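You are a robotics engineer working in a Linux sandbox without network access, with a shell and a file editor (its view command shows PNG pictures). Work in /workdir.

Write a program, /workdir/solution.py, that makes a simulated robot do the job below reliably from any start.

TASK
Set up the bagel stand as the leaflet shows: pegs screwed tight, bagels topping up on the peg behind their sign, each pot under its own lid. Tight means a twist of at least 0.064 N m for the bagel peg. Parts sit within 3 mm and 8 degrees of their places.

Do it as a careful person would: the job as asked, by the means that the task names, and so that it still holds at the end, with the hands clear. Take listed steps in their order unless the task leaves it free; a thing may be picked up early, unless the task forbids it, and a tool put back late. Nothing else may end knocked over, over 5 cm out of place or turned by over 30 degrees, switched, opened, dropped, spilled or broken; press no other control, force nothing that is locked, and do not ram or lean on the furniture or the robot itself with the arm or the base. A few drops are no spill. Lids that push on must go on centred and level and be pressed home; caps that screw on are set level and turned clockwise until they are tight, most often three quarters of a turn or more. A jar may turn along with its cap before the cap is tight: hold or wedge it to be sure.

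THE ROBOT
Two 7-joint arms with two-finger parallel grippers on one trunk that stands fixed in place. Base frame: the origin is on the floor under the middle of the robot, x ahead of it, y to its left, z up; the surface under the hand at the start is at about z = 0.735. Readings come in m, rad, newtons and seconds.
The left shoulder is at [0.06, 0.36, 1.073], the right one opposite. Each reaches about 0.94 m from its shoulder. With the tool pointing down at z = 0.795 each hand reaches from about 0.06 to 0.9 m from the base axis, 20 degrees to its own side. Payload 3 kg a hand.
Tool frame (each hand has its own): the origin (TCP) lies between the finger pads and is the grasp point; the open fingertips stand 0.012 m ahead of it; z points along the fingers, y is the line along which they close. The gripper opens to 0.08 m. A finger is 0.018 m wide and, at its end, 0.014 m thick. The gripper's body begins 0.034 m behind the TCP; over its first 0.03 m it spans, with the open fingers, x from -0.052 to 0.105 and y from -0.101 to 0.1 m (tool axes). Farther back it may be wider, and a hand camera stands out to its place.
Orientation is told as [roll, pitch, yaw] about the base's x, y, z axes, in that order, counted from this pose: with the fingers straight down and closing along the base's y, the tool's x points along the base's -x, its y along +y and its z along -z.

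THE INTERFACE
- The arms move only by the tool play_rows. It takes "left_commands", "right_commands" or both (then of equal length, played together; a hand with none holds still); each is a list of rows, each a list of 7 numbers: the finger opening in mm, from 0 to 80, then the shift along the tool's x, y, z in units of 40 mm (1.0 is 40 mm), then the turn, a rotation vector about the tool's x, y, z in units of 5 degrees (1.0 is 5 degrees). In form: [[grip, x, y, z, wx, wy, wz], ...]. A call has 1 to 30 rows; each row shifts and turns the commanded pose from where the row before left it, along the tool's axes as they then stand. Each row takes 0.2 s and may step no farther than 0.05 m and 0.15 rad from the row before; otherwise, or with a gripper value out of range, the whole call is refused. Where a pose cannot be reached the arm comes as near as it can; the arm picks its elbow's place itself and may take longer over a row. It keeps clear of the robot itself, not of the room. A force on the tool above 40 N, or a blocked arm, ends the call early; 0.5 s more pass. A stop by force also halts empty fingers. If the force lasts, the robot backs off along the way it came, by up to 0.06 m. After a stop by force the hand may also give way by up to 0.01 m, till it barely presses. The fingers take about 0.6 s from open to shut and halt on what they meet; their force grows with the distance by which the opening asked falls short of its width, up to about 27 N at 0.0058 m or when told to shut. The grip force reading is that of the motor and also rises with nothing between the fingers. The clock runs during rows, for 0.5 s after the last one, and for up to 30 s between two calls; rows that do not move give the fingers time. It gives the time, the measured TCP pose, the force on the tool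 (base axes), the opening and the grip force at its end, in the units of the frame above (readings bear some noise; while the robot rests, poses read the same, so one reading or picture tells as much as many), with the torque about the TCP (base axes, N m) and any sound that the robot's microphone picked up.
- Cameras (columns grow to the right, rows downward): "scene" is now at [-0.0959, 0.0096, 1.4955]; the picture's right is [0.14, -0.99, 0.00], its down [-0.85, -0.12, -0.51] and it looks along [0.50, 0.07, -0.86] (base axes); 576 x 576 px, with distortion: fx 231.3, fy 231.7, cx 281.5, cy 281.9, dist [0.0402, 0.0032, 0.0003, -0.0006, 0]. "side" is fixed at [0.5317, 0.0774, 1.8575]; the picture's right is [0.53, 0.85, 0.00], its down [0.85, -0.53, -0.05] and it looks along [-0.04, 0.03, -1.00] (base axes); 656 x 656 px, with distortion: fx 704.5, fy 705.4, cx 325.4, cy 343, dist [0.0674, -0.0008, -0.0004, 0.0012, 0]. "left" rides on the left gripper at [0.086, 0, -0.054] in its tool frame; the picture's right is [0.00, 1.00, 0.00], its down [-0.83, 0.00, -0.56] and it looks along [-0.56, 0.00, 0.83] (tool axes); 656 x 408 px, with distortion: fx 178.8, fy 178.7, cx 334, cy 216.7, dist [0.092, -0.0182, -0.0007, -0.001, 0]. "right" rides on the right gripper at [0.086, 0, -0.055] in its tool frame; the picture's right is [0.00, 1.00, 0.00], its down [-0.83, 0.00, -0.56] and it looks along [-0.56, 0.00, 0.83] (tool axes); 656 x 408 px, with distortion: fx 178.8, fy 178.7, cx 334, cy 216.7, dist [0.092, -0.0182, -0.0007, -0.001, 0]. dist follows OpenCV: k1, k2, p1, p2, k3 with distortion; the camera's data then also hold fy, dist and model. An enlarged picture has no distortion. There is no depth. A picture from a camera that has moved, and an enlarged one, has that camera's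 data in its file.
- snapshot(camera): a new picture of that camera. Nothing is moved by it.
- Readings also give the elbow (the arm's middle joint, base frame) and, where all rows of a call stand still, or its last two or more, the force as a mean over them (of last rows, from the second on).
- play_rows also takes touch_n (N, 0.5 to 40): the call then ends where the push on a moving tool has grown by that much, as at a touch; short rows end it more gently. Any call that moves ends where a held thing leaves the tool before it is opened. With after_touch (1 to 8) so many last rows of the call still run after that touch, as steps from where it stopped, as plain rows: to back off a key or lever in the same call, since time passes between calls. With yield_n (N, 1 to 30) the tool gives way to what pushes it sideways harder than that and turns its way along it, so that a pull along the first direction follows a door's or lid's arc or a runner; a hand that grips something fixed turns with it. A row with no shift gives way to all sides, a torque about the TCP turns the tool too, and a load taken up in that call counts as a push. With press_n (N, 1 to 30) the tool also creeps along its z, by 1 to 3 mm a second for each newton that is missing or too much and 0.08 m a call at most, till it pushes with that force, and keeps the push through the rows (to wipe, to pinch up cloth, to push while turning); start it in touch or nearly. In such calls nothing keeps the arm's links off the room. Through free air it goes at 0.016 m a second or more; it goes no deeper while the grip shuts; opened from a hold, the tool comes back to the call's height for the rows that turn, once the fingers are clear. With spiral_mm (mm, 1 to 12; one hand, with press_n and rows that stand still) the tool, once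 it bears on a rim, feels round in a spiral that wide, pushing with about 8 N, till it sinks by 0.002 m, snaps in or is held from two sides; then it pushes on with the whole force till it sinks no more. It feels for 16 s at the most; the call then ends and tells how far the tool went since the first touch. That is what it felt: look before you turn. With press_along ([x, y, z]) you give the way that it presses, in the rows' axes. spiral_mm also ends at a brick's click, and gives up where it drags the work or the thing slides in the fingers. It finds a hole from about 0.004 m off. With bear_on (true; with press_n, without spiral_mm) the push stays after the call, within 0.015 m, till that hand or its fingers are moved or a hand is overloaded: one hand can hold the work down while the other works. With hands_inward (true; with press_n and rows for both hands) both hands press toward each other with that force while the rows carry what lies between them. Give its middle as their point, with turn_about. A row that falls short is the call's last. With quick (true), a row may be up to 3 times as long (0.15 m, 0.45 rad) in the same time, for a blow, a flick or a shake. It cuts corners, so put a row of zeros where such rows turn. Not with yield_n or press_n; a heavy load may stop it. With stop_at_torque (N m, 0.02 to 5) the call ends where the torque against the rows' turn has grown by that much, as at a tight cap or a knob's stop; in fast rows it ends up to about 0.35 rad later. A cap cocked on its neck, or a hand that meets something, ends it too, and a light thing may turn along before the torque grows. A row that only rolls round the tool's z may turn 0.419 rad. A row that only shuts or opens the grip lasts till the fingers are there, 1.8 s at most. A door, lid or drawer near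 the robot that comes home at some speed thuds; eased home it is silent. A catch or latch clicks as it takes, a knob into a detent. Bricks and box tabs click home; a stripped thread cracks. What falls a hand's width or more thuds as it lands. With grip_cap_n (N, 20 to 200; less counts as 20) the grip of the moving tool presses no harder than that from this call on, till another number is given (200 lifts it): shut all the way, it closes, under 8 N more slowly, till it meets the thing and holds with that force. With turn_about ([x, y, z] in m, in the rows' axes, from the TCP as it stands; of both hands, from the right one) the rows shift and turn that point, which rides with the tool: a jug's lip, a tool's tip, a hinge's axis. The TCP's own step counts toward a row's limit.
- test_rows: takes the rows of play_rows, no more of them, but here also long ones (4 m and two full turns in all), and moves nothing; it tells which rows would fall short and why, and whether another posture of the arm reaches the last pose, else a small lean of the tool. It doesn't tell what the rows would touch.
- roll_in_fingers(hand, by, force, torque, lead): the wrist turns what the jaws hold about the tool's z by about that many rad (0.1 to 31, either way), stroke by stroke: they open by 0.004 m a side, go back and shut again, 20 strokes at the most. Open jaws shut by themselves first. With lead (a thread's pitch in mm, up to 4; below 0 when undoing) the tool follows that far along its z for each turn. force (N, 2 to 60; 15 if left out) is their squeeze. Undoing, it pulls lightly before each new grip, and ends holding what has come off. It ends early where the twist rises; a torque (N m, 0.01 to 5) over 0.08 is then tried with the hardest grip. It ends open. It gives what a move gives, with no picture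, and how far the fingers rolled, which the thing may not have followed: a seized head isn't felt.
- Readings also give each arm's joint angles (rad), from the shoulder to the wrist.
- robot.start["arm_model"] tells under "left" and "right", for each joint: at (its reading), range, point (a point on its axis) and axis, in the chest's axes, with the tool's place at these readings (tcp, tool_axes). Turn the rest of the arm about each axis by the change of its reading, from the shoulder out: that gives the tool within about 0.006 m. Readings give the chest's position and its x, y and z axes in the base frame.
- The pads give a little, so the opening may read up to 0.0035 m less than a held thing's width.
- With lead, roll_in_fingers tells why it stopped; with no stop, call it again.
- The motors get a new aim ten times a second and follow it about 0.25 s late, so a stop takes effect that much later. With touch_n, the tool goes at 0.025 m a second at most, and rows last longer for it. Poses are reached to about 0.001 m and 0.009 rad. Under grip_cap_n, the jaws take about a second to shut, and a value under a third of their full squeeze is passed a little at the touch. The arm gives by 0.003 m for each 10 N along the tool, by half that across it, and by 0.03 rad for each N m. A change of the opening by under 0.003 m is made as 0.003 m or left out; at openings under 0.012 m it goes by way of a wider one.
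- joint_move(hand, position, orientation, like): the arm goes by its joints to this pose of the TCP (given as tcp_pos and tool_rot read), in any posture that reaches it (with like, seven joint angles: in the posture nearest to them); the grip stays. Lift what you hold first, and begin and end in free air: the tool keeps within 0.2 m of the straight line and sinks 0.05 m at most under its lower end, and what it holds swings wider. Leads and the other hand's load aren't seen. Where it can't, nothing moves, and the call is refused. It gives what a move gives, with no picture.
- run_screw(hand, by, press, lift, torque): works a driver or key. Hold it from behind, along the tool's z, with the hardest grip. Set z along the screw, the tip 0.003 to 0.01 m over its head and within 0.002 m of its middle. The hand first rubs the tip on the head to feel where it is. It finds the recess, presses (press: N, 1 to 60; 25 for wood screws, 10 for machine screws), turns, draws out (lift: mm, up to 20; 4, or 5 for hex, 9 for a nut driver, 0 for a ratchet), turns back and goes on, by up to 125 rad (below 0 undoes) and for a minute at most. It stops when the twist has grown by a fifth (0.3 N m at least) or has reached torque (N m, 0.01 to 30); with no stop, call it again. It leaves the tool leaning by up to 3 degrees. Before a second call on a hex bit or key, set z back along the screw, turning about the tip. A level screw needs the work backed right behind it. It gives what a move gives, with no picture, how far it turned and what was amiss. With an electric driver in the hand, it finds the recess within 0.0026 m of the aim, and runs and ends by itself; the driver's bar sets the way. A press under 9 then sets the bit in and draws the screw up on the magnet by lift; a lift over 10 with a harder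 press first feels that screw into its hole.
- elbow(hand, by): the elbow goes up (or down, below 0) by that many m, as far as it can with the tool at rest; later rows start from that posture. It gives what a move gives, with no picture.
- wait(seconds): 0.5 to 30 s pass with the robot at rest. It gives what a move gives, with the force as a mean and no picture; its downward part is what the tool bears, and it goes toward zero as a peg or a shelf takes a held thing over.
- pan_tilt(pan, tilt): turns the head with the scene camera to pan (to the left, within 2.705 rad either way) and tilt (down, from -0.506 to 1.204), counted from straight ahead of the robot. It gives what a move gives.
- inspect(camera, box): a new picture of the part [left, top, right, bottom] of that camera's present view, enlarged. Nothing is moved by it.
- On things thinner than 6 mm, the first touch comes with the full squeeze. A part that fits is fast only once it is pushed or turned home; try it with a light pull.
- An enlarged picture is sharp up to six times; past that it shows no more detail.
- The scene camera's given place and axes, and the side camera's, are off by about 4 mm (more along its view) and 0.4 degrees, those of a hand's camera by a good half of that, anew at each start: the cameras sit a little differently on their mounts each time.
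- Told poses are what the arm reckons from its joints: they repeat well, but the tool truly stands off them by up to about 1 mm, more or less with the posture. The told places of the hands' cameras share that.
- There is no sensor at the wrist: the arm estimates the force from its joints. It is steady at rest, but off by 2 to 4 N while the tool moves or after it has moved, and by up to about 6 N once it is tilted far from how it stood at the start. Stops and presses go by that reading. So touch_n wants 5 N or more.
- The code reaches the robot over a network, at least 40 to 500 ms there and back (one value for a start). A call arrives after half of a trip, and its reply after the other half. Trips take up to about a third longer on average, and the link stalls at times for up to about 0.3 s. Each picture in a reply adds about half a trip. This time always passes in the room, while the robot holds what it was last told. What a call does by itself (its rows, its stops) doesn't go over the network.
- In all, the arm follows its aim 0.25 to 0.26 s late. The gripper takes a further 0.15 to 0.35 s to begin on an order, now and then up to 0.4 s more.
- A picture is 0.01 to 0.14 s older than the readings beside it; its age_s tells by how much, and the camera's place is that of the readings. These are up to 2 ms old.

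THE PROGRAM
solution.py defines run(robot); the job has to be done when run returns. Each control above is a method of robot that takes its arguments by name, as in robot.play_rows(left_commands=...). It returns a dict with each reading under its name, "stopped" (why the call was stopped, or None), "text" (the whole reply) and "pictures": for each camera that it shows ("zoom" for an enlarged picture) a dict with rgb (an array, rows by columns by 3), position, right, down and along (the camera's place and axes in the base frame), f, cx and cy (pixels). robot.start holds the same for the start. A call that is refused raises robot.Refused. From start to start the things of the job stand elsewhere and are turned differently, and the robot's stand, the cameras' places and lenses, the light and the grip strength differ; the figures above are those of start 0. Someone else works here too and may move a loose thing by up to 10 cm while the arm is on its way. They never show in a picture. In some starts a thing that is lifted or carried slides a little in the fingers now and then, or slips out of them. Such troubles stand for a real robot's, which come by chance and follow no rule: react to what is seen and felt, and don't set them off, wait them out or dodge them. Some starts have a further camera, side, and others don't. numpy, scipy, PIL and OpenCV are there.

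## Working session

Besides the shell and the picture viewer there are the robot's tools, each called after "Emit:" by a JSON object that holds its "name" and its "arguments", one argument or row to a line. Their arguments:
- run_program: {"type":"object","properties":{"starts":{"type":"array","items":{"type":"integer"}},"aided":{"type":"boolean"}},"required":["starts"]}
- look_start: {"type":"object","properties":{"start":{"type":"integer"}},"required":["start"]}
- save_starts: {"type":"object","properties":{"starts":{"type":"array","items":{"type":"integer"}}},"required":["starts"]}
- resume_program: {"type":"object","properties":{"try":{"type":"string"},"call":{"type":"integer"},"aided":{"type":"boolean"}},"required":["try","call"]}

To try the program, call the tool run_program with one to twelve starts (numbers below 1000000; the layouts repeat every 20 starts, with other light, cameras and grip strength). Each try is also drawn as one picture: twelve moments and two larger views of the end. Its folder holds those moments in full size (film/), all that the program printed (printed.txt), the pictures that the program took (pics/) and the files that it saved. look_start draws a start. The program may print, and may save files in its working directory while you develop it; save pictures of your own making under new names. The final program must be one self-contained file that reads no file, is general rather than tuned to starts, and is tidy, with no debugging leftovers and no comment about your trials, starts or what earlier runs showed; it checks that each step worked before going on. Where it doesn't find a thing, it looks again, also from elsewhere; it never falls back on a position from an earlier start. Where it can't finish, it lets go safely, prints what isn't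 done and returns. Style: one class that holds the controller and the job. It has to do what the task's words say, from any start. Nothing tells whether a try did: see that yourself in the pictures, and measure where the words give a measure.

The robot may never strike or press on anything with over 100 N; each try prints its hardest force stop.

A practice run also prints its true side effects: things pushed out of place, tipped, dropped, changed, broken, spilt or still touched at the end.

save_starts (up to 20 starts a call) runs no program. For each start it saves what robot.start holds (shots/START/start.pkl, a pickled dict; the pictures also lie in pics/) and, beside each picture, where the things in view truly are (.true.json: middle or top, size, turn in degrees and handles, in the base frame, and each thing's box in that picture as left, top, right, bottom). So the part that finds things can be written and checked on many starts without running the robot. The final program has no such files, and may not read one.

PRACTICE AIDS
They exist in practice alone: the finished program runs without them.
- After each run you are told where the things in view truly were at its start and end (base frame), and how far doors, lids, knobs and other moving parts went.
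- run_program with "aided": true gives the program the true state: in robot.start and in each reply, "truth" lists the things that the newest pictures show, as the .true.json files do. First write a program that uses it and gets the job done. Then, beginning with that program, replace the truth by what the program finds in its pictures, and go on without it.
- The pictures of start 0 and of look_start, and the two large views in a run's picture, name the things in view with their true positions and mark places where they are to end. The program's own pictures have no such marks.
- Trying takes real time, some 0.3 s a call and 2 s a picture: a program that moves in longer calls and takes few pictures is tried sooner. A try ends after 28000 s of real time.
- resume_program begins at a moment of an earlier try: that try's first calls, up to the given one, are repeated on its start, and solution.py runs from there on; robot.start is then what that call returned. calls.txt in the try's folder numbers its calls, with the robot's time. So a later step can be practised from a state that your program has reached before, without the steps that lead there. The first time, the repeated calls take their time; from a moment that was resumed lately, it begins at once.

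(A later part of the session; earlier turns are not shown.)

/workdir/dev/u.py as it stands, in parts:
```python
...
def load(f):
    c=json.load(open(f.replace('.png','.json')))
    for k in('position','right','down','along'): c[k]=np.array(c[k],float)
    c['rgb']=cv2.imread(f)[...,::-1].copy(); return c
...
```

```bash
cd /workdir && cat dev/geo.py dev/vis.py
```

```text
"""Sets up the bagel stand: pegs, bagels, signs, pots and lids, in the leaflet's order."""
from types import SimpleNamespace as Record

import cv2
import numpy as np
from scipy.spatial import ConvexHull, cKDTree
from scipy.spatial.transform import Rotation

MM = 0.001
DEG = np.pi / 180
UP = np.array([0.0, 0.0, 1.0])
DOWN = np.diag([-1.0, 1.0, -1.0])  # the tool's axes at zero roll, pitch and yaw
TABLE = 0.735


# ---------------------------------------------------------------- poses

def spin(vector):
    return Rotation.from_rotvec(vector).as_matrix()


def spin_of(matrix):
    return Rotation.from_matrix(matrix).as_rotvec()


def frame(turn=np.eye(3), origin=(0, 0, 0)):
    pose = np.eye(4)
    pose[:3, :3], pose[:3, 3] = turn, origin
    return pose


def inverse(pose):
    return frame(pose[:3, :3].T, -pose[:3, :3].T @ pose[:3, 3])


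def apply(pose, points):
    return np.asarray(points) @ pose[:3, :3].T + pose[:3, 3]


def shifted(pose, by):
    return frame(pose[:3, :3], pose[:3, 3] + by)


def upright(origin, yaw=0.0):
    return frame(spin(yaw * UP), origin)


def tool_pose(origin, yaw, tilt=0.0):
    """Fingers down, closing along a level line; a tilt above zero lifts the camera's side."""
    return frame(spin(yaw * UP) @ DOWN @ spin([0, tilt, 0]), origin)


def yaw_of(pose):
    return np.arctan2(-pose[0, 1], pose[1, 1])


def wrap(angle):
    return (angle + np.pi) % (2 * np.pi) - np.pi


def length(vectors):
    return np.linalg.norm(vectors, axis=-1)


def unit(vectors):
    return vectors / np.maximum(length(vectors), 1e-12)[..., None]


# ---------------------------------------------------------------- shapes of the things

def make_shape(profile, colours, core=None, grain=3.0):
    """A body whose profile (mm) is swept round the z axis, or round a flat rectangle of half sides core."""
    points, paints = [np.array(profile[0], float)], []
    for index, (a, b) in enumerate(zip(profile, profile[1:])):
        count = int(np.ceil(length(np.subtract(b, a)) / grain))
        points += list(np.linspace(a, b, count + 1)[1:])
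        paints += [colours.get(index, 0)] * count
    radius, height = np.array(points).T
    if core is None:
        angle = np.arange(48) * np.pi / 24
        outline = radius[:, None, None] * np.stack([np.cos(angle), np.sin(angle)], -1)
    else:
        corners = np.array([[1, -1], [1, 1], [-1, 1], [-1, -1], [1, -1]], float)
        sides = 2 * (np.array(core) + radius.max())
        ring = np.vstack([np.linspace(corners[i], corners[i + 1], int(sides[(i + 1) % 2] / grain) + 1,
                                      endpoint=False) for i in range(4)])
        outline = (radius[:, None, None] + core) * ring
    rings = np.dstack([outline, np.broadcast_to(height[:, None], outline.shape[:2])]) * MM
    ahead = np.roll(rings, -1, 1)
    areas = np.cross(ahead[1:] - rings[:-1], rings[1:] - ahead[:-1]) / 2
    number = np.arange(areas[..., 0].size).reshape(areas.shape[:2])
    starts = np.vstack([rings[1:-1].reshape(-1, 3), rings[:-1].reshape(-1, 3)])
    ends = np.vstack([ahead[1:-1].reshape(-1, 3), rings[1:].reshape(-1, 3)])
    pairs = np.vstack([np.stack([number[:-1], number[1:]], -1).reshape(-1, 2),
                       np.stack([np.roll(number, 1, 1), number], -1).reshape(-1, 2)])
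    normals = unit(areas.reshape(-1, 3))
    raster = np.zeros((int(height.max() * 4) + 80, int(radius.max() * 4) + 40), np.uint8)
    cv2.fillPoly(raster, [np.round(np.array(profile) * 4 + [0, 40]).astype(np.int32)], 1)
    field = cv2.distanceTransform(1 - raster, cv2.DIST_L2, 5) - cv2.distanceTransform(raster, cv2.DIST_L2, 5)
    vertices = rings.reshape(-1, 3)
    spread = np.unique(np.round(vertices / (max(grain, 4) * MM)), axis=0, return_index=True)[1]
    sizes = length(areas).ravel()
    chunks = [rings[radius > radius.max() / 2].reshape(-1, 3), rings[radius <= radius.max() / 2].reshape(-1, 3)]
    return Record(core=core, height=height.max() * MM, field=field * MM / 4,
                  cloud=vertices[spread], hull=vertices[ConvexHull(vertices).vertices],
                  chunks=[chunk[ConvexHull(chunk).vertices] for chunk in chunks],
                  faces=(rings[:-1] + rings[1:] + ahead[:-1] + ahead[1:]).reshape(-1, 3) / 4,
                  normals=normals, paints=np.repeat(paints, rings.shape[1]),
                  spots=np.searchsorted(np.cumsum(sizes), sizes.sum() * (np.arange(409) + 0.5) / 409),
                  edges=(starts + ends) / 2, runs=unit(ends - starts), pairs=pairs,
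                  sharp=(normals[pairs[:, 0]] * normals[pairs[:, 1]]).sum(1) < 0.3)


def distance_to(thing, points):
    """Signed distance from points to a thing's surface; true up to 10 mm."""
    shape, local = thing.shape, apply(inverse(thing.pose), points) / MM
    if shape.core is None:
        radius = np.hypot(local[..., 0], local[..., 1])
    else:
        radius = (np.abs(local[..., :2]) - shape.core).max(-1)
    rows = np.clip(local[..., 2] * 4 + 40.5, 0, shape.field.shape[0] - 1).astype(int)
    columns = np.clip(radius * 4 + 0.5, 0, shape.field.shape[1] - 1).astype(int)
    return shape.field[rows, columns]


def make_slab(half_x, half_y, height, bevel, grain, feet=0):
    r = half_y
    profile = [(0, feet), (r - bevel, feet), (r, feet + bevel), (r, height - bevel), (r - bevel, height), (0, height)]
    return make_shape(profile, {}, (half_x - half_y, 0), grain)


SHAPES = {
    "peg": make_shape([(0, 0), (20, 0), (20, 11.7), (18.7, 13), (6.5, 13), (6.5, 91), (3.5, 95), (0, 95)], {}),
    "bagel": make_shape([(19.4 + 10.3 * np.sin(a) * (1 + np.cos(a) ** 2 / 12), 10 - 10 * np.cos(a) * (1 + np.sin(a) ** 2 / 12))
                         for a in np.arange(26) * np.pi / 12], {}),
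    "sign": make_slab(25, 5, 34, 0.5, 2),
    "pot": make_shape([(0, 0), (22.5, 0), (24, 1.5), (24, 33), (23, 34), (20.5, 34), (20.5, 22), (0, 22)],
                      {5: 2, 6: 1}),
    "lid": make_shape([(0, 0), (18, 0), (20, 4), (20, 6), (25, 6), (25, 9), (15, 11.5), (6.5, 12), (7.5, 24),
                       (5, 27), (0, 27)], {}),
    "board": make_slab(150, 100, 25, 0.3, 6, feet=3),
    "tray": make_slab(130, 130, 7, 0.5, 8),
    "leaflet": make_slab(212, 150, 2, 0.2, 10),
}

STUDS = np.array([[-100, 55, 25], [0, 55, 25], [100, 55, 25]]) * MM
SLOTS = np.array([[-100, -5, 25], [0, -5, 25], [100, -5, 25]]) * MM
WELLS = np.array([[-50, -60, 25], [50, -60, 25]]) * MM


def make_rims():
    """Points on the rims of the board's slots and wells, and the way that each rim runs (anticlockwise)."""
    corners = np.array([[1, -1, 0], [1, 1, 0], [-1, 1, 0], [-1, -1, 0], [1, -1, 0]]) * [25.75, 5.75, 0] * MM
    slot = np.vstack([np.linspace(a, b, 24 if i % 2 else 12)[2:-2] for i, (a, b) in enumerate(zip(corners, corners[1:]))])
    slot_runs = np.vstack([[unit(b - a)] * (20 if i % 2 else 8) for i, (a, b) in enumerate(zip(corners, corners[1:]))])
    angle = np.arange(48) * np.pi / 24
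    well = np.stack([np.cos(angle), np.sin(angle), 0 * angle], -1)
    return (np.vstack([c + slot for c in SLOTS] + [c + 24.8 * MM * well for c in WELLS]),
            np.vstack([slot_runs] * 3 + [np.cross(UP, well)] * 2))


RIMS, RIM_RUNS = make_rims()


def convex(corners):
    return Record(corners=corners, planes=np.unique(ConvexHull(corners).equations.round(6), axis=0))


def hand_pieces(opening):
    """The hand as convex pieces in the tool's frame: six of the fingers, then five of the body."""
    def piece(*layers):
        return convex(np.array([(x, y, -h) for h, xs, ys in layers for x in xs for y in ys]) * MM)

    pieces = []
    for side in (-1, 1):
        def span(inner, outer):
            return side * (opening / MM / 2 + inner), side * (opening / MM / 2 + outer)
        pieces += [piece((-12, (-7, 7), span(0, 14.5)), (-9, (-9, 9), span(0, 14.5)), (6.5, (-9, 9), span(0, 14.5))),
                   piece((6.5, (-9, 9), span(7, 15)), (24, (-10.5, 10.5), span(16, 27))),
                   piece((23, (-10.5, 10.5), span(10, 27)), (35, (-10.5, 10.5), span(10, 27)))]
    return pieces + [
        piece((34, (-14, 14), (-96, 96)), (48, (-20, 20), (-102, 102)), (100, (-24, 24), (-102, 102))),
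        piece((44, (-53, -27), (-21, 21)), (85, (-53, -27), (-21, 21))),
        piece((52, (97,), (-15, 15)), (62, (75,), (-15, 15)), (72, (111,), (-15, 15)), (86, (92,), (-15, 15))),
        piece((70, (82,), (-8, 8)), (81, (87,), (-8, 8)), (90, (28,), (-8, 8)), (101, (32,), (-8, 8))),
        piece((95, (-33, 33), (-33, 33)), (108, (-48, 48), (-90, 90)), (145, (-48, 48), (-90, 90)),
              (290, (-50, 50), (-50, 50)))]


def distance_to_pieces(pieces, points):
    """A lower bound of the distance from points to the nearest of some convex pieces."""
    return np.min([(points @ p.planes[:, :3].T + p.planes[:, 3]).max(-1) for p in pieces], axis=0)


# ---------------------------------------------------------------- pictures

def project(view, points):
    local = apply(inverse(view.pose), points)
    return view.centre + view.focal * local[..., :2] / np.maximum(local[..., 2:], 0.005)


def on_level(view, pixels, height):
    rays = np.concatenate([(pixels - view.centre) / view.focal, np.ones_like(pixels[..., :1])], -1) @ view.pose[:3, :3].T
    return view.pose[:3, 3] + rays * (height - view.pose[2, 3]) / np.minimum(rays[..., 2:], -1e-3)


def in_picture(view, pixels, margin=0):
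    return ((pixels >= margin) & (pixels <= np.array(view.image.shape[1::-1]) - 1 - margin)).all(-1)


def sample(image, pixels):
    grid = np.asarray(pixels, np.float32).reshape(-1, pixels.shape[-2], 2)
    values = cv2.remap(image, grid, None, cv2.INTER_LINEAR, borderMode=cv2.BORDER_CONSTANT)
    return values.reshape(pixels.shape[:-1] + image.shape[2:])


def hidden(view, points, thing, others):
    """Which points the thing itself, other things or the fingers hide from the camera."""
    steps = np.arange(2, 150, 2.0)[:, None] * MM
    rays = points[:, None] + steps * unit(view.pose[:3, 3] - points)[:, None]
    blocked = (distance_to(thing, rays) < -0.6 * MM).any(1)
    for other in others:
        if other is not thing:
            blocked |= (distance_to(other, rays) < (-0.6 if other.kind == "board" else 1.2) * MM).any(1)
    if view.fingers:
        blocked |= (distance_to_pieces(view.fingers, apply(inverse(view.tool), rays)) < 1.2 * MM).any(1)
    return blocked


def visible_edges(view, thing, others):
    """Points on a thing's outline and creases (own frame), their directions, and which are dark on their left."""
    shape = thing.shape
    eye = apply(inverse(thing.pose), view.pose[:3, 3])
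    facing = (((eye - shape.faces) * shape.normals).sum(1) > 0)[shape.pairs]
    chosen = (facing[:, 0] != facing[:, 1]) | (facing.all(1) & shape.sharp)
    if thing.kind == "bagel":
        chosen &= length(shape.edges[:, :2]) > 20 * MM
    points, runs = shape.edges[chosen], (shape.runs * np.where(facing[:, :1], 1, -1))[chosen]
    rim = np.full(len(points), thing.kind == "bagel")
    if thing.kind == "board":
        points, runs, rim = np.vstack([points, RIMS]), np.vstack([runs, RIM_RUNS]), np.r_[rim, [True] * len(RIMS)]
    placed = apply(thing.pose, points)
    seen = in_picture(view, project(view, placed), 4)
    seen[seen] = ~hidden(view, placed[seen], thing, others)
    return points[seen], runs[seen], rim[seen]


def without_seeds(view, image):
    size = int(view.focal * 1.5 * MM / (view.pose[2, 3] - TABLE)) * 2 + 3
    return cv2.morphologyEx(image, cv2.MORPH_CLOSE, cv2.getStructuringElement(cv2.MORPH_ELLIPSE, (size, size)))


def edge_image(view, thing):
    """The picture in which a thing's edges show best: for a bagel, how much more red than blue there is."""
    if thing.kind != "bagel":
        return view.image
    return np.dstack([without_seeds(view, view.image[..., 0] - view.image[..., 2])] * 3)


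def edge_offsets(view, image, points, runs, rim, reach):
    """How far off each point the picture's edge lies (m, across the sight), and how that varies with the point."""
    eye = view.pose[:3, 3]
    pixels = project(view, points)
    along = unit(project(view, points + 0.1 * MM * runs) - pixels)
    across = np.stack([-along[:, 1], along[:, 0]], -1)
    slope = np.stack([((project(view, points + 0.1 * MM * axis) - pixels) * across).sum(1) for axis in np.eye(3)], -1)
    scale = np.maximum(length(slope) / (0.1 * MM), 1.0)
    width = np.maximum(reach * scale, 2.0)
    count = int(min(np.ceil(1.5 * width.max()), 60)) + 1
    steps = np.arange(-count, count + 1.0)
    line = pixels[:, None] + steps[:, None] * across[:, None]
    profile = sum(sample(image, line + k * along[:, None]) for k in (-1.5, 0, 1.5)) / 3
    change = profile[:, 2:] - profile[:, :-2]
    strength = np.where(rim[:, None], np.maximum(change.sum(-1), 0) / 3 ** 0.5, length(change))
    strength *= in_picture(view, line[:, 1:-1], 3)
    before, here, after = strength[:, :-2], strength[:, 1:-1], strength[:, 2:]
    merit = np.sqrt(here) * ((here > before) & (here >= after)) * np.exp(-0.5 * (steps[2:-2] / width[:, None]) ** 2)
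    best = (np.arange(len(points)), merit.argmax(1))
    bend = np.minimum(before[best] - 2 * here[best] + after[best], -1e-6)
    offset = steps[2:-2][best[1]] + np.clip((before[best] - after[best]) / (2 * bend), -0.5, 0.5)
    trust = np.clip(here[best] / 0.12 - 0.2, 0, 1) * (merit[best] > 0)
    return offset / scale, unit(slope), trust, scale


def fit_edges(views, thing, others, shift, turn, reach=4 * MM, near=None, mount=None, pivot=None):
    """Moves a thing till its edges lie on those in the pictures; returns the share of them that do.

    shift and turn are the doubts about its pose along and about the base's axes. Edges close to the point
    near count most. With mount, the doubts about the camera's place on the hand, that is corrected too.
    The thing turns about its middle, or about the pivot.
    """
    pivot = thing.shape.height / 2 * UP if pivot is None else apply(inverse(thing.pose), pivot)
    doubts = np.r_[shift, turn, mount if mount is not None else []] + 1e-7
    moved, share = np.zeros(len(doubts)), 0.0
    images = [edge_image(view, thing) for view in views]
    for stage, span in enumerate(np.r_[np.geomspace(reach, 0.5 * MM, 7), 0.5 * MM]):
        middle = apply(thing.pose, pivot)
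        if stage % 3 == 0:
            edges = [visible_edges(view, thing, others) for view in views]
        slopes, offsets, weights, grains = [], [], [], []
        for view, image, (points, runs, rim) in zip(views, images, edges):
            if not len(points):
                continue
            points, runs = apply(thing.pose, points), runs @ thing.pose[:3, :3].T
            offset, normal, trust, scale = edge_offsets(view, image, points, runs, rim, span)
            slope = [normal, np.cross(points - middle, normal)]
            if mount is not None:
                slope += [-normal @ view.tool[:3, :3], -np.cross(points - view.pose[:3, 3], normal) @ view.tool[:3, :3]]
            grain = 0.15 * MM + 0.5 / scale
            closeness = 1.0 if near is None else 1 / (1 + (length(points - near) / 0.06) ** 2)
            slopes.append(np.hstack(slope))
            offsets.append(offset)
            weights.append(trust * closeness / (4 * grain ** 2))
            grains.append(grain)
        if sum(map(len, offsets)) < 12:
            return 0.0
        slopes, offsets, weights, grains = map(np.concatenate, (slopes, offsets, weights, grains))
        step = np.zeros(len(doubts))
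        for _ in range(6):
            robust = weights / (1 + ((offsets - slopes @ step) / (grains + span / 3)) ** 2) ** 2
            step = np.linalg.solve(slopes.T * robust @ slopes + np.diag(doubts ** -2),
                                   slopes.T * robust @ offsets - moved / doubts ** 2)
        moved += step
        thing.pose = frame(spin(step[3:6]), middle + step[:3]) @ shifted(thing.pose, -middle)
        if mount is not None:
            for view in views:
                local = inverse(view.tool) @ view.pose
                view.pose = view.tool @ frame(spin(step[9:]) @ local[:3, :3], local[:3, 3] + step[6:9])
        share = np.mean((np.abs(offsets - slopes @ step) < 1.5 * grains) & (weights > 0))
    return share
```

```bash
cd /workdir && cat dev/find.py dev/arm.py dev/dbg.py dev/xa.py dev/t.py dev/t13.py
```

```text
# ---------------------------------------------------------------- finding things by their colours

# Against the table's colour: log red / green, log blue / green, log brightness; then the spread of each.
COLOURS = {
    "table": [(0, 0, -0.1, 0.035, 0.04, 0.35)],
    "blue": [(-0.1, 0.42, -0.3, 0.1, 0.1, 0.4), (-0.38, 0.58, -0.65, 0.08, 0.07, 0.3)],
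    "green": [(-0.17, -0.26, -0.35, 0.06, 0.11, 0.35), (-0.34, -0.39, -0.65, 0.06, 0.07, 0.25)],
    "blue spread": [(0.35, -0.16, -0.45, 0.06, 0.08, 0.2)],
    "green spread": [(-0.02, -0.43, -0.3, 0.04, 0.07, 0.2)],
    "sesame": [(0.15, -0.02, 0.1, 0.035, 0.04, 0.3)],
    "poppy": [(0.07, 0.1, -1.05, 0.05, 0.07, 0.28), (0.26, 0.1, -1.4, 0.08, 0.07, 0.22)],
    "onion": [(0.68, -0.5, -0.45, 0.08, 0.16, 0.28), (0.66, -0.72, -0.95, 0.07, 0.22, 0.22)],
    "dough": [(0.38, -0.28, -0.15, 0.07, 0.08, 0.3), (0.55, -0.36, -0.3, 0.1, 0.06, 0.25)],
    "beech": [(0.3, -0.16, -0.05, 0.045, 0.055, 0.25)],
    "board": [(0.42, -0.04, -0.6, 0.06, 0.05, 0.2)],
    "tray": [(0.13, 0.12, 0.25, 0.035, 0.04, 0.2), (0.42, -0.3, -0.15, 0.1, 0.07, 0.25)],
    "leaflet": [(0.13, 0.06, 0.1, 0.035, 0.04, 0.2)],
}
FIXTURES = ("leaflet", "board", "tray")


def tones(image):
    return np.dstack([image[..., 0] - image[..., 1], image[..., 2] - image[..., 1], image.mean(-1)])


def likeness(view, colour):
    """For each pixel, from 0 to 1, how far it has this colour."""
    if colour not in view.maps:
        models = np.array(COLOURS[colour], np.float32)
        apart = np.min([(((view.tones - model[:3]) / model[3:]) ** 2).sum(-1) for model in models], axis=0)
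        view.maps[colour] = 1 / (1 + (apart / 7) ** 3)
    return view.maps[colour]


def cover(view, clouds):
    """The pixels that the convex hulls of these clouds of points take up."""
    mask = np.zeros(view.image.shape[:2], np.uint8)
    for cloud in clouds:
        ahead = cloud[apply(inverse(view.pose), cloud)[:, 2] > 0.01]
        if len(ahead) > 2:
            cv2.fillConvexPoly(mask, cv2.convexHull(np.round(project(view, ahead)).astype(np.int32)), 1)
    return mask > 0


def evidence_for(view, thing, others):
    """For each pixel and each paint of the thing, from -1 to 1, how far it speaks for the thing."""
    body = likeness(view, thing.colour)
    if thing.kind == "bagel":
        body = without_seeds(view, body)
    spread = likeness(view, thing.colour + " spread") if thing.kind == "pot" else body
    evidence = 2 * np.dstack([body, np.maximum(spread, body / 2), np.maximum(spread, body)]) - 1
    if thing.kind in FIXTURES:
        evidence = np.maximum(evidence, -0.2 - 0.8 * likeness(view, "table")[..., None])
        evidence[~cover(view, [view.table])] *= 0.4
    clouds = [apply(other.pose, chunk) for other in others if other.kind not in ("board", "tray")
              for chunk in other.shape.chunks]
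    clouds += [apply(view.tool, piece.corners) for piece in view.fingers]
    evidence[cover(view, clouds)] = -0.1
    return evidence


def agreement(view, shape, evidence, turn, origins):
    """The evidence summed over a shape's outline at each of these origins, and the size of that outline."""
    points = origins[:, None] + shape.faces[shape.spots] @ turn.T
    weights = np.maximum((unit(view.pose[:3, 3] - points) * (shape.normals[shape.spots] @ turn.T)).sum(-1), 0)
    values = sample(evidence, project(view, points))[:, np.arange(len(shape.spots)), shape.paints[shape.spots]]
    return (weights * values).sum(1), weights.sum(1)


def best_match(view, thing, evidence, turns, spots, step):
    """The thing's likeliest pose, resting in one of these ways on one of these spots, and its match up to 1."""
    shape, best = thing.shape, Record(total=0.0)
    size = view.focal * np.ptp(shape.hull, axis=0).max() / np.median(length(spots - view.pose[:3, 3]))
    nearby = cv2.blur((evidence[..., 0] > 0).astype(np.float32), (int(size / 2) + 1,) * 2)
    promise = sample(nearby, project(view, spots + shape.height / 3 * UP)[:, None])[:, 0]
    spots = spots[np.argsort(-promise)[:min((promise > 0.1).sum(), 600)]]

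    def consider(turn, origins):
        totals, sizes = agreement(view, shape, evidence, turn, origins)
        if totals.max() > best.total:
            i = totals.argmax()
            best.total, best.match, best.pose = totals[i], totals[i] / sizes[i], frame(turn, origins[i])

    for turn in turns if len(spots) else ():
        hull = shape.hull @ turn.T
        consider(turn, spots - np.r_[(hull.min(0) + hull.max(0))[:2] / 2, min(hull[:, 2].min(), 0)])
    if best.total == 0:
        return None, 0.0
    around = np.array([(x, y, 0) for x in range(-2, 3) for y in range(-2, 3)])
    for scale in (1 / 2, 1 / 4, 1 / 8):
        pose = best.pose
        for yaw in np.arange(-2, 3) * 10 * DEG * scale if len(turns) > 1 else [0]:
            consider(spin(yaw * UP) @ pose[:3, :3], pose[:3, 3] + around * step * scale)
    return best.pose, best.match


def match_of(view, thing, others):
    """How well the colours show the thing where it is thought to be (up to 1), and the share of it in sight."""
    evidence = evidence_for(view, thing, others)
    in_sight = np.ones_like(evidence) * (evidence != np.float32(-0.1))
    (total, size), (seen, _) = (np.ravel(agreement(view, thing.shape, values, thing.pose[:3, :3], thing.pose[None, :3, 3]))
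                                for values in (evidence * in_sight, in_sight))
    return total / max(seen, 1e-6), seen / size


def commonest_tone(views, points):
    """The tone that most of these points have."""
    found = []
    for view in views:
        pixels = project(view, points)
        found.append(sample(tones(view.image), pixels[None])[0][in_picture(view, pixels, 2)])
    found = np.vstack(found)
    found = found[::len(found) // 800 + 1]
    alike = length((found[:, None] - found) * [1, 1, 0.15]) < 0.04
    return np.median(found[alike[alike.sum(1).argmax()]], axis=0)


def topping_of(view, bagel, others):
    """A bagel's flavour by its flakes or seeds; "plain" for its underside, None where too little of it shows."""
    around, across = np.meshgrid(np.arange(0, 360, 3) * DEG, np.arange(-45, 46, 7.5) * DEG)
    radius = 20 + 10 * np.sin(across)
    points = apply(bagel.pose, np.dstack([radius * np.cos(around), radius * np.sin(around), 10 + 10 * np.cos(across)]) * MM)
    pixels = project(view, points)
    seen = in_picture(view, pixels, 2) & ~hidden(view, points.reshape(-1, 3), bagel, others).reshape(around.shape)
    seen &= np.roll(seen, 3, 1)
    if seen.mean() < 0.3:
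        return None
    found = sample(view.tones, pixels)
    red, blue, light = (found - np.roll(found, 3, 1))[seen].T
    if np.mean(found[seen][:, 0] > 0.55) > 0.1:
        return "onion"
    if np.mean((blue - red) * light) > 0.62 * np.var(light):
        return "sesame"
    return "poppy"


# ---------------------------------------------------------------- the arms

SIDES = {"left": 1, "right": -1}
SHOULDERS = {hand: np.array([0.06, 0.36 * side, 1.073]) for hand, side in SIDES.items()}
REST = {"left": tool_pose([0.3, 0.68, 1.15], 0), "right": tool_pose([0.3, -0.58, 1.15], 0)}


def wrist_of(hand, tool):
    """The wrist joint's middle, from the shoulder."""
    axis = tool[:3, 2]
    flange = tool[:3, 3] - 0.207 * axis - SHOULDERS[hand]
    return flange - 0.088 * unit(flange - (flange @ axis) * axis)


def bearing(offset):
    return np.arctan2(offset[1], offset[0])


def twist_of(hand, tool):
    """How far the hand is turned from the middle of its last joint's range."""
    return wrap(yaw_of(tool) - bearing(wrist_of(hand, tool)) + SIDES[hand] * 45 * DEG)


def in_reach(hand, tool):
    wrist = wrist_of(hand, tool)
    return length(wrist[:2]) > 0.19 and length(wrist) < 0.703 and abs(twist_of(hand, tool)) < 152 * DEG


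def swing(hand, start, goal):
    """Poses from start to goal, a row apart, that go round the shoulder and keep the wrist in its range."""
    ends = [pose[:3, 3] - SHOULDERS[hand] for pose in (start, goal)]
    polar = np.array([(length(end[:2]), bearing(end), end[2]) for end in ends])
    turn = np.diff([twist_of(hand, pose) + bearing(wrist_of(hand, pose)) for pose in (start, goal)])[0]
    rest = spin_of(start[:3, :3].T @ spin(-turn * UP) @ goal[:3, :3])
    way = length((polar[1] - polar[0]) * [1, polar[:, 0].max(), 1])
    shares = np.linspace(0, 1, int(max(way / 0.04, np.hypot(turn, length(rest)) / 0.13)) + 2)
    return [frame(spin(share * turn * UP) @ start[:3, :3] @ spin(share * rest),
                  SHOULDERS[hand] + [radius * np.cos(angle), radius * np.sin(angle), height])
            for share, (radius, angle, height) in zip(shares, polar[0] + shares[:, None] * (polar[1] - polar[0]))]


def make_rows(start, poses, opening, pace=0.048, turn_pace=0.145):
    rows = []
    for goal in poses:
        turn, way = spin_of(start[:3, :3].T @ goal[:3, :3]), goal[:3, 3] - start[:3, 3]
        count = int(max(length(way) / pace, length(turn) / turn_pace)) + 1
        for index in range(count):
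            shift = way @ start[:3, :3] @ spin(turn * index / count) / count
            rows.append(np.r_[opening / MM, shift / 0.04, turn / count / (5 * DEG)].tolist())
        start = goal
    return rows


def clearance(hand, tool, pieces, points, floor):
    """The least distance, up to 30 mm, of the hand and its wrist from these points and from the floor."""
    local = apply(inverse(tool), points)
    close = local[(np.abs(local[:, :2] - [0.025, 0]) < [0.115, 0.135]).all(1) & (local[:, 2] < 0.13)]
    body = apply(tool, np.vstack([piece.corners for piece in pieces[6:11]]))
    return min(distance_to_pieces(pieces, close).min(initial=0.03), body[:, 2].min() - floor,
               length(points - SHOULDERS[hand] - wrist_of(hand, tool)).min(initial=1) - 0.075)


def in_sight(eye, target, points):
    """Whether the line of sight passes all these points with room to spare."""
    along = np.clip((points - eye) @ (target - eye) / length(target - eye) ** 2, 0, 0.8)
    return length(points - eye - along[:, None] * (target - eye)).min(initial=1) > 12 * MM


import pickle as _pk, time as _tm, traceback as _tb
np.set_printoptions(precision=2, suppress=True)
class _P(_pk.Pickler):
    def persistent_id(self, o):
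        for k, s in SHAPES.items():
            if o is s: return k
class _U(_pk.Unpickler):
    def persistent_load(self, k): return SHAPES[k]
def _fmt(x):
    if isinstance(x, np.ndarray): return "[" + " ".join("%.4g" % round(float(v), 4 if np.abs(x).max() < 1.2 else 1) for v in x.ravel()) + "]"
    return "%.3g" % x if isinstance(x, float) else x
class Debug(BagelStand):
    n = 0
    def __init__(self, robot, resume=None):
        if resume:
            self.__dict__ = _U(open("/workdir/runs/" + resume, "rb")).load()
            self.robot, self.state = robot, robot.start
        else:
            super().__init__(robot)
        self.f = open("log.txt", "w"); self.looks = {}
    def log(self, *a):
        print(self.n, "t=%.0f" % self.state.get("time", 0), *[_fmt(x) for x in a], file=self.f, flush=True)
    note = log
    def call(self, control, **k):
        self.n += 1
        r = super().call(control, **k)
        if r.get("stopped") or r.get("sound"): self.log(control, "STOPPED", str(r.get("stopped"))[:90], r.get("sound") or "")
        self.reply = r
        return r
    def look(self, name, point, radius):
        v = super().look(name, point, radius)
        self.looks[self.n] = dict(name=name, pose=v.pose, tool=v.tool, width=self.state.get(name + "_gripper_width"), table=self.cameras[name].table,
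            things=[(t.kind, t.colour, t.flavour, t.placed, None if t.pose is None else t.pose.copy()) for t in (self.leaflet, self.board, self.tray, *self.parts)], truth=self.reply.get("truth"))
        if len(self.looks) % 10 == 0: self.dump()
        return v
    def keep(self):
        _P(open("state_%d.pkl" % self.n, "wb")).dump({k: v for k, v in self.__dict__.items() if k not in ("robot", "state", "f", "looks", "reply")})
    def do_step(self, step):
        self.log("STEP", self.steps.index(step) if False else [s is step for s in self.steps].index(True), step.name); self.keep()
        return super().do_step(step)
    def report(self, text):
        self.log("REPORT", text)
        if "not done" in text: print(text[:200])
    def dump(self):
        _pk.dump(dict(looks=self.looks, table=None if self.table is None else self.table.corners, bare=self.bare, mounts={k: c.mount for k, c in self.cameras.items()}, tones={k: c.table for k, c in self.cameras.items()},
            things=[(t.kind, t.colour, t.flavour, t.placed, t.pose) for t in (self.leaflet, self.board, self.tray, *self.parts)], truth=self.robot.start.get("truth")), open("looks.pkl", "wb"))
def run(robot):
    j = Debug(robot)
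    try:
        j.work()
    except Exception:
        j.log("CRASH", _tb.format_exc()); print("CRASH")
    j.dump()
import sys, json, pickle, glob, re, time
sys.path.insert(0,'/workdir/dev')
for _f in ('geo','vis','find'): exec(open(f'/workdir/dev/{_f}.py').read())
np.set_printoptions(precision=3,suppress=True,linewidth=200)
def tablecol(v):
    F=tones(v.image).reshape(-1,3); g=F[(F[:,0]<-0.04)&(F[:,1]<-0.04)&(F[:,1]>-0.3)]
    return np.median(g,0)
def mkview(f,tool=None,opening=None):
    c=json.load(open(f.replace('.png','.json')))
    rgb=cv2.imread(f)[...,::-1].copy()
    if 'dist' in c:
        K=np.array([[c['f'],0,c['cx']],[0,c['fy'],c['cy']],[0,0,1]]); K2=K.copy(); K2[1,1]=c['f']
        rgb=cv2.undistort(rgb,K,np.array(c['dist'],float),None,K2)
    Rm=Rotation.from_matrix(np.array([c['right'],c['down'],c['along']]).T).as_matrix()
    v=Record(rgb=rgb,image=np.log(cv2.GaussianBlur(rgb.astype(np.float32),(0,0),0.8)+12),pose=frame(Rm,c['position']),focal=c['f'],centre=np.array([c['cx'],c['cy']]),fingers=[],tool=np.eye(4),maps={})
    v.tones=tones(v.image)-tablecol(v)
    if tool is not None: v.tool=tool; v.fingers=hand_pieces(opening)[:7]
    return v
def thing(kind,pose,colour=None): return Record(kind=kind,shape=SHAPES[kind],pose=pose,colour=colour)
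def draw(v,things,others=(),scale=1):
    im=cv2.resize(v.rgb,None,fx=scale,fy=scale,interpolation=cv2.INTER_CUBIC)
    for t in things:
        p,r,rim=visible_edges(v,t,others)
        for u in project(v,apply(t.pose,p)):
            cv2.circle(im,tuple(np.round(((u+0.5)*scale-0.5)*8).astype(int)),5,(255,0,255),-1,cv2.LINE_AA,3)
    return im
def save(f,im): cv2.imwrite(f,np.ascontiguousarray(im[...,::-1]))
NOM=frame(Rotation.from_matrix(np.array([[0,1,0],[-0.8263,0,-0.5633],[-0.5633,0,0.8263]]).T).as_matrix(),[0.0857,0,-0.0546])
def handview(f,opening):
    v=mkview(f); v.tool=v.pose@inverse(NOM); v.fingers=hand_pieces(opening)[:7]; return v
def truth_things(tr):
    out=[]
    for t in tr:
        n=t['name']; k='board' if 'board' in n else 'bagel' if n.endswith('bagel') else 'sign' if 'sign' in n else 'lid' if 'lid' in n else 'pot' if 'pot' in n else None
        if k is None: continue
        th=thing(k,upright(t['centre'][:2]+[t['foot_top_z'][0]],t['yaw']*DEG+(np.pi/2 if k=='board' else 0)),n.split()[0]); th.name=n; out.append(th)
    return out
def tile(ims,cols):
    H=max(i.shape[0] for i in ims); W=max(i.shape[1] for i in ims); rows=(len(ims)+cols-1)//cols
    M=np.zeros((rows*H,cols*W,3),np.uint8)
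    for k,im in enumerate(ims): M[k//cols*H:k//cols*H+im.shape[0],k%cols*W:k%cols*W+im.shape[1]]=im
    return M
def load_run(run):
    D=pickle.load(open(run+'/looks.pkl','rb')); files=sorted(glob.glob(run+'/pics/*_zoom.png'),key=lambda f:int(f.split('/')[-1].split('_')[0]))
    D['files']=dict(zip(sorted(D['looks']),files)); return D
def mkthings(L):
    out=[]
    for k,c,fl,pl,p in L:
        t=thing(k,p,c); t.flavour=fl; t.placed=pl
        if p is not None: out.append(t)
    return out
def run_view(D,n,final_mount=False):
    L=D['looks'][n]; v=mkview(D['files'][n]); v.pose=L['pose']; v.tool=L['tool']; v.name=L['name']
    if final_mount: v.pose=v.tool@D['mounts'][v.name]
    v.fingers=hand_pieces(L['width'])[:7] if L['width'] is not None else []
    v.tones=tones(v.image)-D['tones'][v.name]; v.table=D['table'][:len(D['table'])//2]+UP; return v
def after(D,n):
    ns=[k for k in sorted(D['looks']) if k>n]
    return mkthings(D['looks'][ns[0]]['things'] if ns else D['things'])
exec(open('/workdir/dev/t.py').read())
def show(run,n,kind,scale=1.5):
    D=load_run(run); v=run_view(D,n); T=after(D,n); T0=mkthings(D['looks'][n]['things'])
    b=[t for t in T if t.kind=='board'][0]
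    p=min([t for t in T0 if t.kind==kind],key=lambda t:length(t.pose[:3,3]-v.tool[:3,3]))
    return draw(v,[b,p],[t for t in T0 if t.kind not in('tray',)],scale)
if __name__=='__main__':
    save('v/a.png',tile([show('runs/'+r,n,k) for r,n,k in eval(sys.argv[1])],2))
```

```bash
cd /workdir && sed -n 272,308p dev/job.py; ls runs; cat dev/x6.py
```

```text
            self.locate([wide], fixture)
        views = [self.look("scene", np.array([0.58, y, TABLE]), 0.38) for y in (-0.13, 0.2, 0.52)]
        for part in self.parts:
            self.locate(views, part)
        for bagel in self.parts[:9]:
            for view in views if bagel.pose is not None else ():
                bagel.flavour = topping_of(view, bagel, self.around(bagel)) or bagel.flavour
        return wide, views

    def vantage(self, hand, point, height, twist):
        """A free pose in reach from which the hand's camera sees the point, with the wrist turned so."""
        inward = unit((SHOULDERS[hand] - point) * [1, 1, 0])
        yaw = bearing(-inward) + twist - SIDES[hand] * 45 * DEG
        ahead = 0.675 * (height + 0.054) - 0.086
        tool = tool_pose(point + height * UP - ahead * np.array([np.cos(yaw), np.sin(yaw), 0]), yaw)
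        pieces, points = hand_pieces(80 * MM), self.obstacles()
        for _ in range(25):
            if in_reach(hand, tool) and clearance(hand, tool, pieces, points, TABLE) > 25 * MM:
                break
            tool = shifted(tool, 0.02 * inward * np.sign(length(wrist_of(hand, tool)) - 0.3))
        return tool

    def calibrate(self, hand):
        """Looks at the board from three sides, which tells its pose and how the camera sits on the hand."""
        self.make_way_for(hand)
        views = []
        for turn, height in ((45, 0.17), (-10, 0.13), (100, 0.13))[::1]:
            self.travel(hand, self.vantage(hand, middle_of(self.board), height, SIDES[hand] * turn * DEG))
            views.append(self.look(hand, middle_of(self.board), 0.26))
        self.learn_table_tone(hand, views, self.bare)
        share = 0
        for reach in (8 * MM, 2 * MM):
            share = fit_edges(views, self.board, self.around(self.board), [8 * MM, 8 * MM, 0.3 * MM],
                              [0, 0, 2 * DEG], reach, mount=[3 * MM] * 3 + [0.4 * DEG, 0.4 * DEG, 0])
        self.cameras[hand].mount = inverse(views[0].tool) @ views[0].pose
        return share, views

002_start13
003_start7
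004_start7
005_start7
006_start20
006_start21
006_start22
006_start23
006_start24
006_start25
006_start26
006_start28
006_start29
006_start30
006_start31
006_start32
007_start100
007_start101
007_start102
007_start103
007_start104
007_start105
007_start106
007_start107
007_start108
007_start109
007_start110
007_start111
008_start103
008_start107
009_start107
010_start103
011_start107
012_start107
013_start107
013_start7
014_start7
015_start107
015_start112
015_start113
015_start7
016_start112
016_start113
016_start7
class X(Debug):
    def insert(self, plan, step):
        hand = self.load.hand
        self.travel(hand, shifted(plan.put.tool, (step.depth + 22 * MM) * UP))
        tool = self.aim(step)
        self.settle(hand, shifted(tool, (step.depth + 4 * MM) * UP))
        good = []
        for axis, offs in ((1, (-1.5, -1, -0.5, 0, 0.5, 1, 1.5)), (0, (-1.2, -0.6, 0.6, 1.2, 0))):
            for o in offs:
                if o in (-1.5, 0, -1.2): tool = self.aim(step)
                B = self.board.pose[:3, :3]; f = np.zeros(3); f[axis] = o
                if axis == 0 and good: f[1] = np.median(good)
                t = shifted(tool, B @ f * MM)
                self.settle(hand, shifted(t, (step.depth + 2 * MM) * UP))
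                e = (self.tool(hand)[:3, 3] - tool[:3, 3]) @ B / MM; yaw = wrap(yaw_of(self.tool(hand)) - yaw_of(tool)) / DEG
                self.move(hand, [shifted(t, 2 * MM * UP)], pace=0.003, touch_n=5)
                g = (self.tool(hand)[:3, 3] - tool[:3, 3]) @ B / MM
                if g[2] < 4 and axis == 1: good.append(o)
                self.log("POKE", "IN " if g[2] < 4 else "out", "cam %+d" % np.sign(tool[:3, 0] @ B[:, 1]), "%5.1f %5.1f | %5.1f %5.1f %4.1f yaw %.1f" % (*e[:2], *g, yaw))
                self.move_freely(hand, [shifted(self.tool(hand), (step.depth + 4 * MM - g[2] * MM) * UP)])
        Debug.insert(self, plan, step)
def run(robot):
    j = X(robot)
    j.survey()
    for h in ("left", "right"): j.calibrate(h)
    for k in (12, 13):
        try: j.do_step(j.steps[k])
        except RuntimeError as e:
            j.log("TROUBLE", e); j.recover()
    j.dump()
```

```bash
cd /workdir && cat dev/fake.py dev/t2.py dev/t8.py; python - <<'E'
import json,glob
t=json.load(open(glob.glob('shots/0/pics/*scene.true.json')[0]))
t=t if isinstance(t,list) else t.get('things',t)
for x in t[:4]: print(x)
E
grep -c . runs/015_start7/log.txt; grep -v settle runs/015_start7/log.txt | sed -n 1,60p | cut -c1-170
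```

```text
# offline robot: replays scene pictures of an earlier run by cropping; moves kinematically
exec(open('/workdir/solution.py').read())
import pickle, json, time
class Fake:
    def __init__(s,n):
        s.start=pickle.load(open(f'/workdir/shots/{n%20}/start.pkl','rb')); s.st={k:v for k,v in s.start.items() if k!='pictures'}; s.n=n; import glob; s.files=sorted(glob.glob(f'/workdir/runs/007_start{n}/pics/*_zoom.png'))
    def play_rows(s,**k):
        for h in SIDES:
            rows=k.get(h+'_commands')
            if not rows: continue
            assert len(rows)<=30
            R=Rotation.from_euler('xyz',s.st[h+'_tool_rot']).as_matrix()@DOWN; p=np.array(s.st[h+'_tcp_pos'])
            for r in rows:
                assert length(r[1:4])*0.04<=0.05 and length(r[4:])*5*DEG<=0.15
                p=p+R@r[1:4]*0.04; R=R@spin(np.array(r[4:])*5*DEG)
            s.st={**s.st,h+'_tcp_pos':p,h+'_tool_rot':Rotation.from_matrix(R@DOWN).as_euler('xyz'),'time':s.st['time']+0.2*len(rows)+0.5}
        return s.st
    def inspect(s,camera,box):
        f=s.files.pop(0)[:-4]
        c=json.load(open(f+'.json')); c['rgb']=cv2.imread(f+'.png')[...,::-1]
        return {'pictures':{'zoom':c}}
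    def test_rows(s,**k): return {'text':'every row is in reach'}
import os; os.chdir('/tmp')
exec(open('/workdir/dev/fake.py').read())
for n in range(100,112):
    j=Debug(Fake(n)); t=time.time(); wide,views=j.survey()
    L=[l.split() for l in open('log.txt') if 'locate' in l]
    print(n,round(time.time()-t,1),[t.kind+t.colour for t in (j.leaflet,j.board,j.tray,*j.parts) if t.pose is None], ' '.join(f'{k[:3]} {min([float(l[5]) for l in L if l[3]==k],default=0):.2f} {min([float(l[6]) for l in L if l[3]==k],default=0):.2f} |' for k in('leaflet','board','tray','bagel','pot','lid','peg','sign')),''.join(sorted(str(topping_of(views[2],b,j.around(b)))[0] for b in j.parts[:9] if b.pose is not None)))
import os; os.chdir('/tmp')
exec(open('/workdir/dev/fake.py').read())
for n in range(100,112):
    j=Debug(Fake(n)); j.survey(); t=time.time(); line=f'{n} '
    for st in j.steps():
        for k in range(3):
            c=j.candidates(st)
            if not c: line+='none '; break
            p=max((j.plan(th,st) for th in c),key=lambda p:p.merit)
            if p.merit==-np.inf: line+=f'FAIL({st.name}) '; break
            j.busy_hand=p.pick.hand
            line+=f"{st.kind[0]}{p.pick.hand[0].upper()}{-p.merit:.0f}"+(f"/{np.arccos(-p.pick.tool[2,2])/DEG:.0f}" if p.pick.tool[2,2]>-0.999 else '')+('>' if p.via is not None else ' ')
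            if p.via is None: p.thing.pose=j.board.pose@st.place; p.thing.placed=True; break
            p.thing.pose=p.via
    print(line,round(time.time()-t))
{'name': 'bagel board', 'centre': [0.48, 0.133, 0.751], 'size': [0.3, 0.2, 0.033], 'yaw': -168.0, 'tilt': 0, 'foot_top_z': [0.735, 0.768], 'box': [248, 220, 302, 284]}
{'name': 'sesame bagel', 'centre': [0.46, 0.448, 0.752], 'size': [0.06, 0.06, 0.02], 'yaw': -89.0, 'tilt': 0, 'foot_top_z': [0.742, 0.762], 'box': [190, 238, 205, 251]}
{'name': 'sesame bagel', 'centre': [0.371, 0.535, 0.752], 'size': [0.06, 0.06, 0.02], 'yaw': -19.0, 'tilt': 0, 'foot_top_z': [0.742, 0.762], 'box': [160, 253, 177, 266]}
{'name': 'sesame bagel', 'centre': [0.561, 0.359, 0.752], 'size': [0.06, 0.06, 0.02], 'yaw': -133.0, 'tilt': 0, 'foot_top_z': [0.742, 0.762], 'box': [218, 223, 232, 235]}
684
5 t=11 locate leaflet leaflet 0.443 0.878 [0.7937 0.2904 0.8628]
5 t=11 locate board board 0.801 0.987 [0.5007 0.1702 0.7349]
5 t=11 locate tray tray 0.712 0.926 [0.4566 0.5186 0.7349]
8 t=11 locate bagel dough 0.893 0.767 [0.3773 0.4187 0.742]
8 t=11 locate bagel dough 0.922 0.8 [0.5415 0.5262 0.742]
8 t=11 locate bagel dough 0.917 0.8 [0.4643 0.4289 0.742]
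8 t=11 locate bagel dough 0.904 0.8 [0.5314 0.6135 0.742]
8 t=11 locate bagel dough 0.887 0.8 [0.4442 0.6034 0.742]
8 t=11 locate bagel dough 0.907 0.8 [0.3671 0.5058 0.742]
8 t=11 locate bagel dough 0.751 0.8 [0.5513 0.4391 0.742]
8 t=11 locate bagel dough 0.75 0.826 [0.4542 0.5159 0.742]
8 t=11 locate bagel dough 0.732 0.8 [0.3569 0.5929 0.742]
8 t=11 locate pot blue 0.685 0.736 [0.4455 -0.2028 0.735]
8 t=11 locate pot green 0.726 0.717 [0.4558 -0.0513 0.735]
8 t=11 locate lid blue 0.949 0.81 [0.3746 -0.0667 0.735]
8 t=11 locate lid green 0.708 0.796 [0.3661 -0.1702 0.735]
8 t=11 locate peg beech 0.74 0.932 [0.7004 -0.0316 0.735]
8 t=11 locate peg beech 0.735 0.914 [0.7014 -0.1397 0.735]
8 t=11 locate peg beech 0.661 0.963 [0.6703 -0.2538 0.735]
8 t=11 locate sign sesame 0.93 0.852 [0.5086 -0.1446 0.735]
8 t=11 locate sign poppy 0.797 0.904 [0.596 -0.1066 0.735]
8 t=11 locate sign onion 0.419 0.783 [0.5886 -0.0592 0.735]
22 t=47 STEP 0 beech peg
24 t=47 plan right -0.193 via None pick [0.7004 -0.0316 0.816] -102 5.67e-11 put [0.4191 0.0953 0.8408] -102
26 t=51 locate peg beech 0.894 0.931 [0.7068 -0.0336 0.7349]
26 t=51 locate peg beech 0.881 0.709 [0.7085 -0.142 0.7349]
26 t=51 locate peg beech 0.679 0.786 [0.6778 -0.2574 0.7349]
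26 t=51 locate sign poppy 0.826 0.93 [0.6017 -0.1093 0.7349]
26 t=51 locate sign onion 0.659 1 [0.5948 -0.0614 0.735]
26 t=51 locate peg beech 0.894 0.937 [0.7067 -0.0336 0.7349]
30 t=54 locate peg beech 0.931 0.969 [0.7075 -0.034 0.7347]
32 t=58 grip 12.5 20.1 [0.0748 -0.4008 -0.5922]
34 t=59 load 0.975 0.351 0.856 [0.0638 -0.2304 0.5081] [0.3613 -0.6839 -0.1947]
36 t=64 load 0.945 0.424 0.855 [0.1967 -0.2862 0.1437] [0.3217 -0.6577 -0.2014]
36 t=64 board 0.863 [0.253 0.0339 -0.1394] 0.0327
38 t=65 load 0.983 0.445 0.86 [0.253 -0.2993 0.0363] [0.3043 -0.6125 -0.21]
38 t=65 board 0.871 [-0.1332 -0.0281 -0.4042] 0.00514
41 t=69 entry [0.9 0.3 10.6] [0.1722 0.1743 -0.054]
42 t=70 play_rows STOPPED stopped in row 4 (right hand): the force on the tool changed by as much as was asked; the  
42 t=70 seated True [0.1 -0.1 3.4] [1 0.8 0.2]
43 t=118 roll [0.4184 0.0943 0.8421] 12 5
44 t=154 roll_in_fingers STOPPED the twist at the wrist rose to the torque asked for 
44 t=154 roll [0.4183 0.0944 0.8417] 6.91 5
45 t=166 roll_in_fingers STOPPED the twist at the wrist rose to the torque asked for 
45 t=166 roll [0.418 0.0942 0.8417] 0.035 2
51 t=175 board 0.988 [-0.7505 -0.5805 -0.2072] 0.0496
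51 t=175 placed beech peg 0.969 0.929 1 [0.1469 -0.0046 0.0621] [-0.0115 0.0246 0.0069]
51 t=175 STEP 1 beech peg
53 t=175 plan right -0.841 via None pick [0.7085 -0.142 0.8159] -108 1.66e-11 put [0.4535 0.1882 0.841] -105
55 t=178 locate peg beech 0.906 0.91 [0.7087 -0.1426 0.7348]
59 t=182 locate peg beech 0.927 0.912 [0.7091 -0.1429 0.7347]
61 t=185 grip 12.5 20.1 [-0.3318 -0.1531 0.2855]
63 t=186 load 0.975 0.559 0.898 [-0.0023 -0.4409 0.5159] [-0.0188 -0.3178 0.0519]
65 t=192 load 0.982 0.417 0.864 [0.1554 -0.5303 0.1494] [-0.0938 -0.2658 0.2057]
65 t=192 board 0.866 [0.5838 -0.2258 -0.2029] -0.0739
69 t=195 load 0.975 0.54 0.863 [0.2891 -0.5039 0.3031] [-0.0773 -0.4006 0.2712]
69 t=195 board 0.865 [0.1595 -0.0099 -0.3243] -0.025
72 t=199 entry [0.5 -0.5 11.5] [0.0657 -0.1214 -0.0218]
73 t=200 play_rows STOPPED stopped in row 4 (right hand): the force on the tool changed by as much as was asked; the  
73 t=200 seated True [-0.4 -0.1 3] [1.4 -1.6 0]
```

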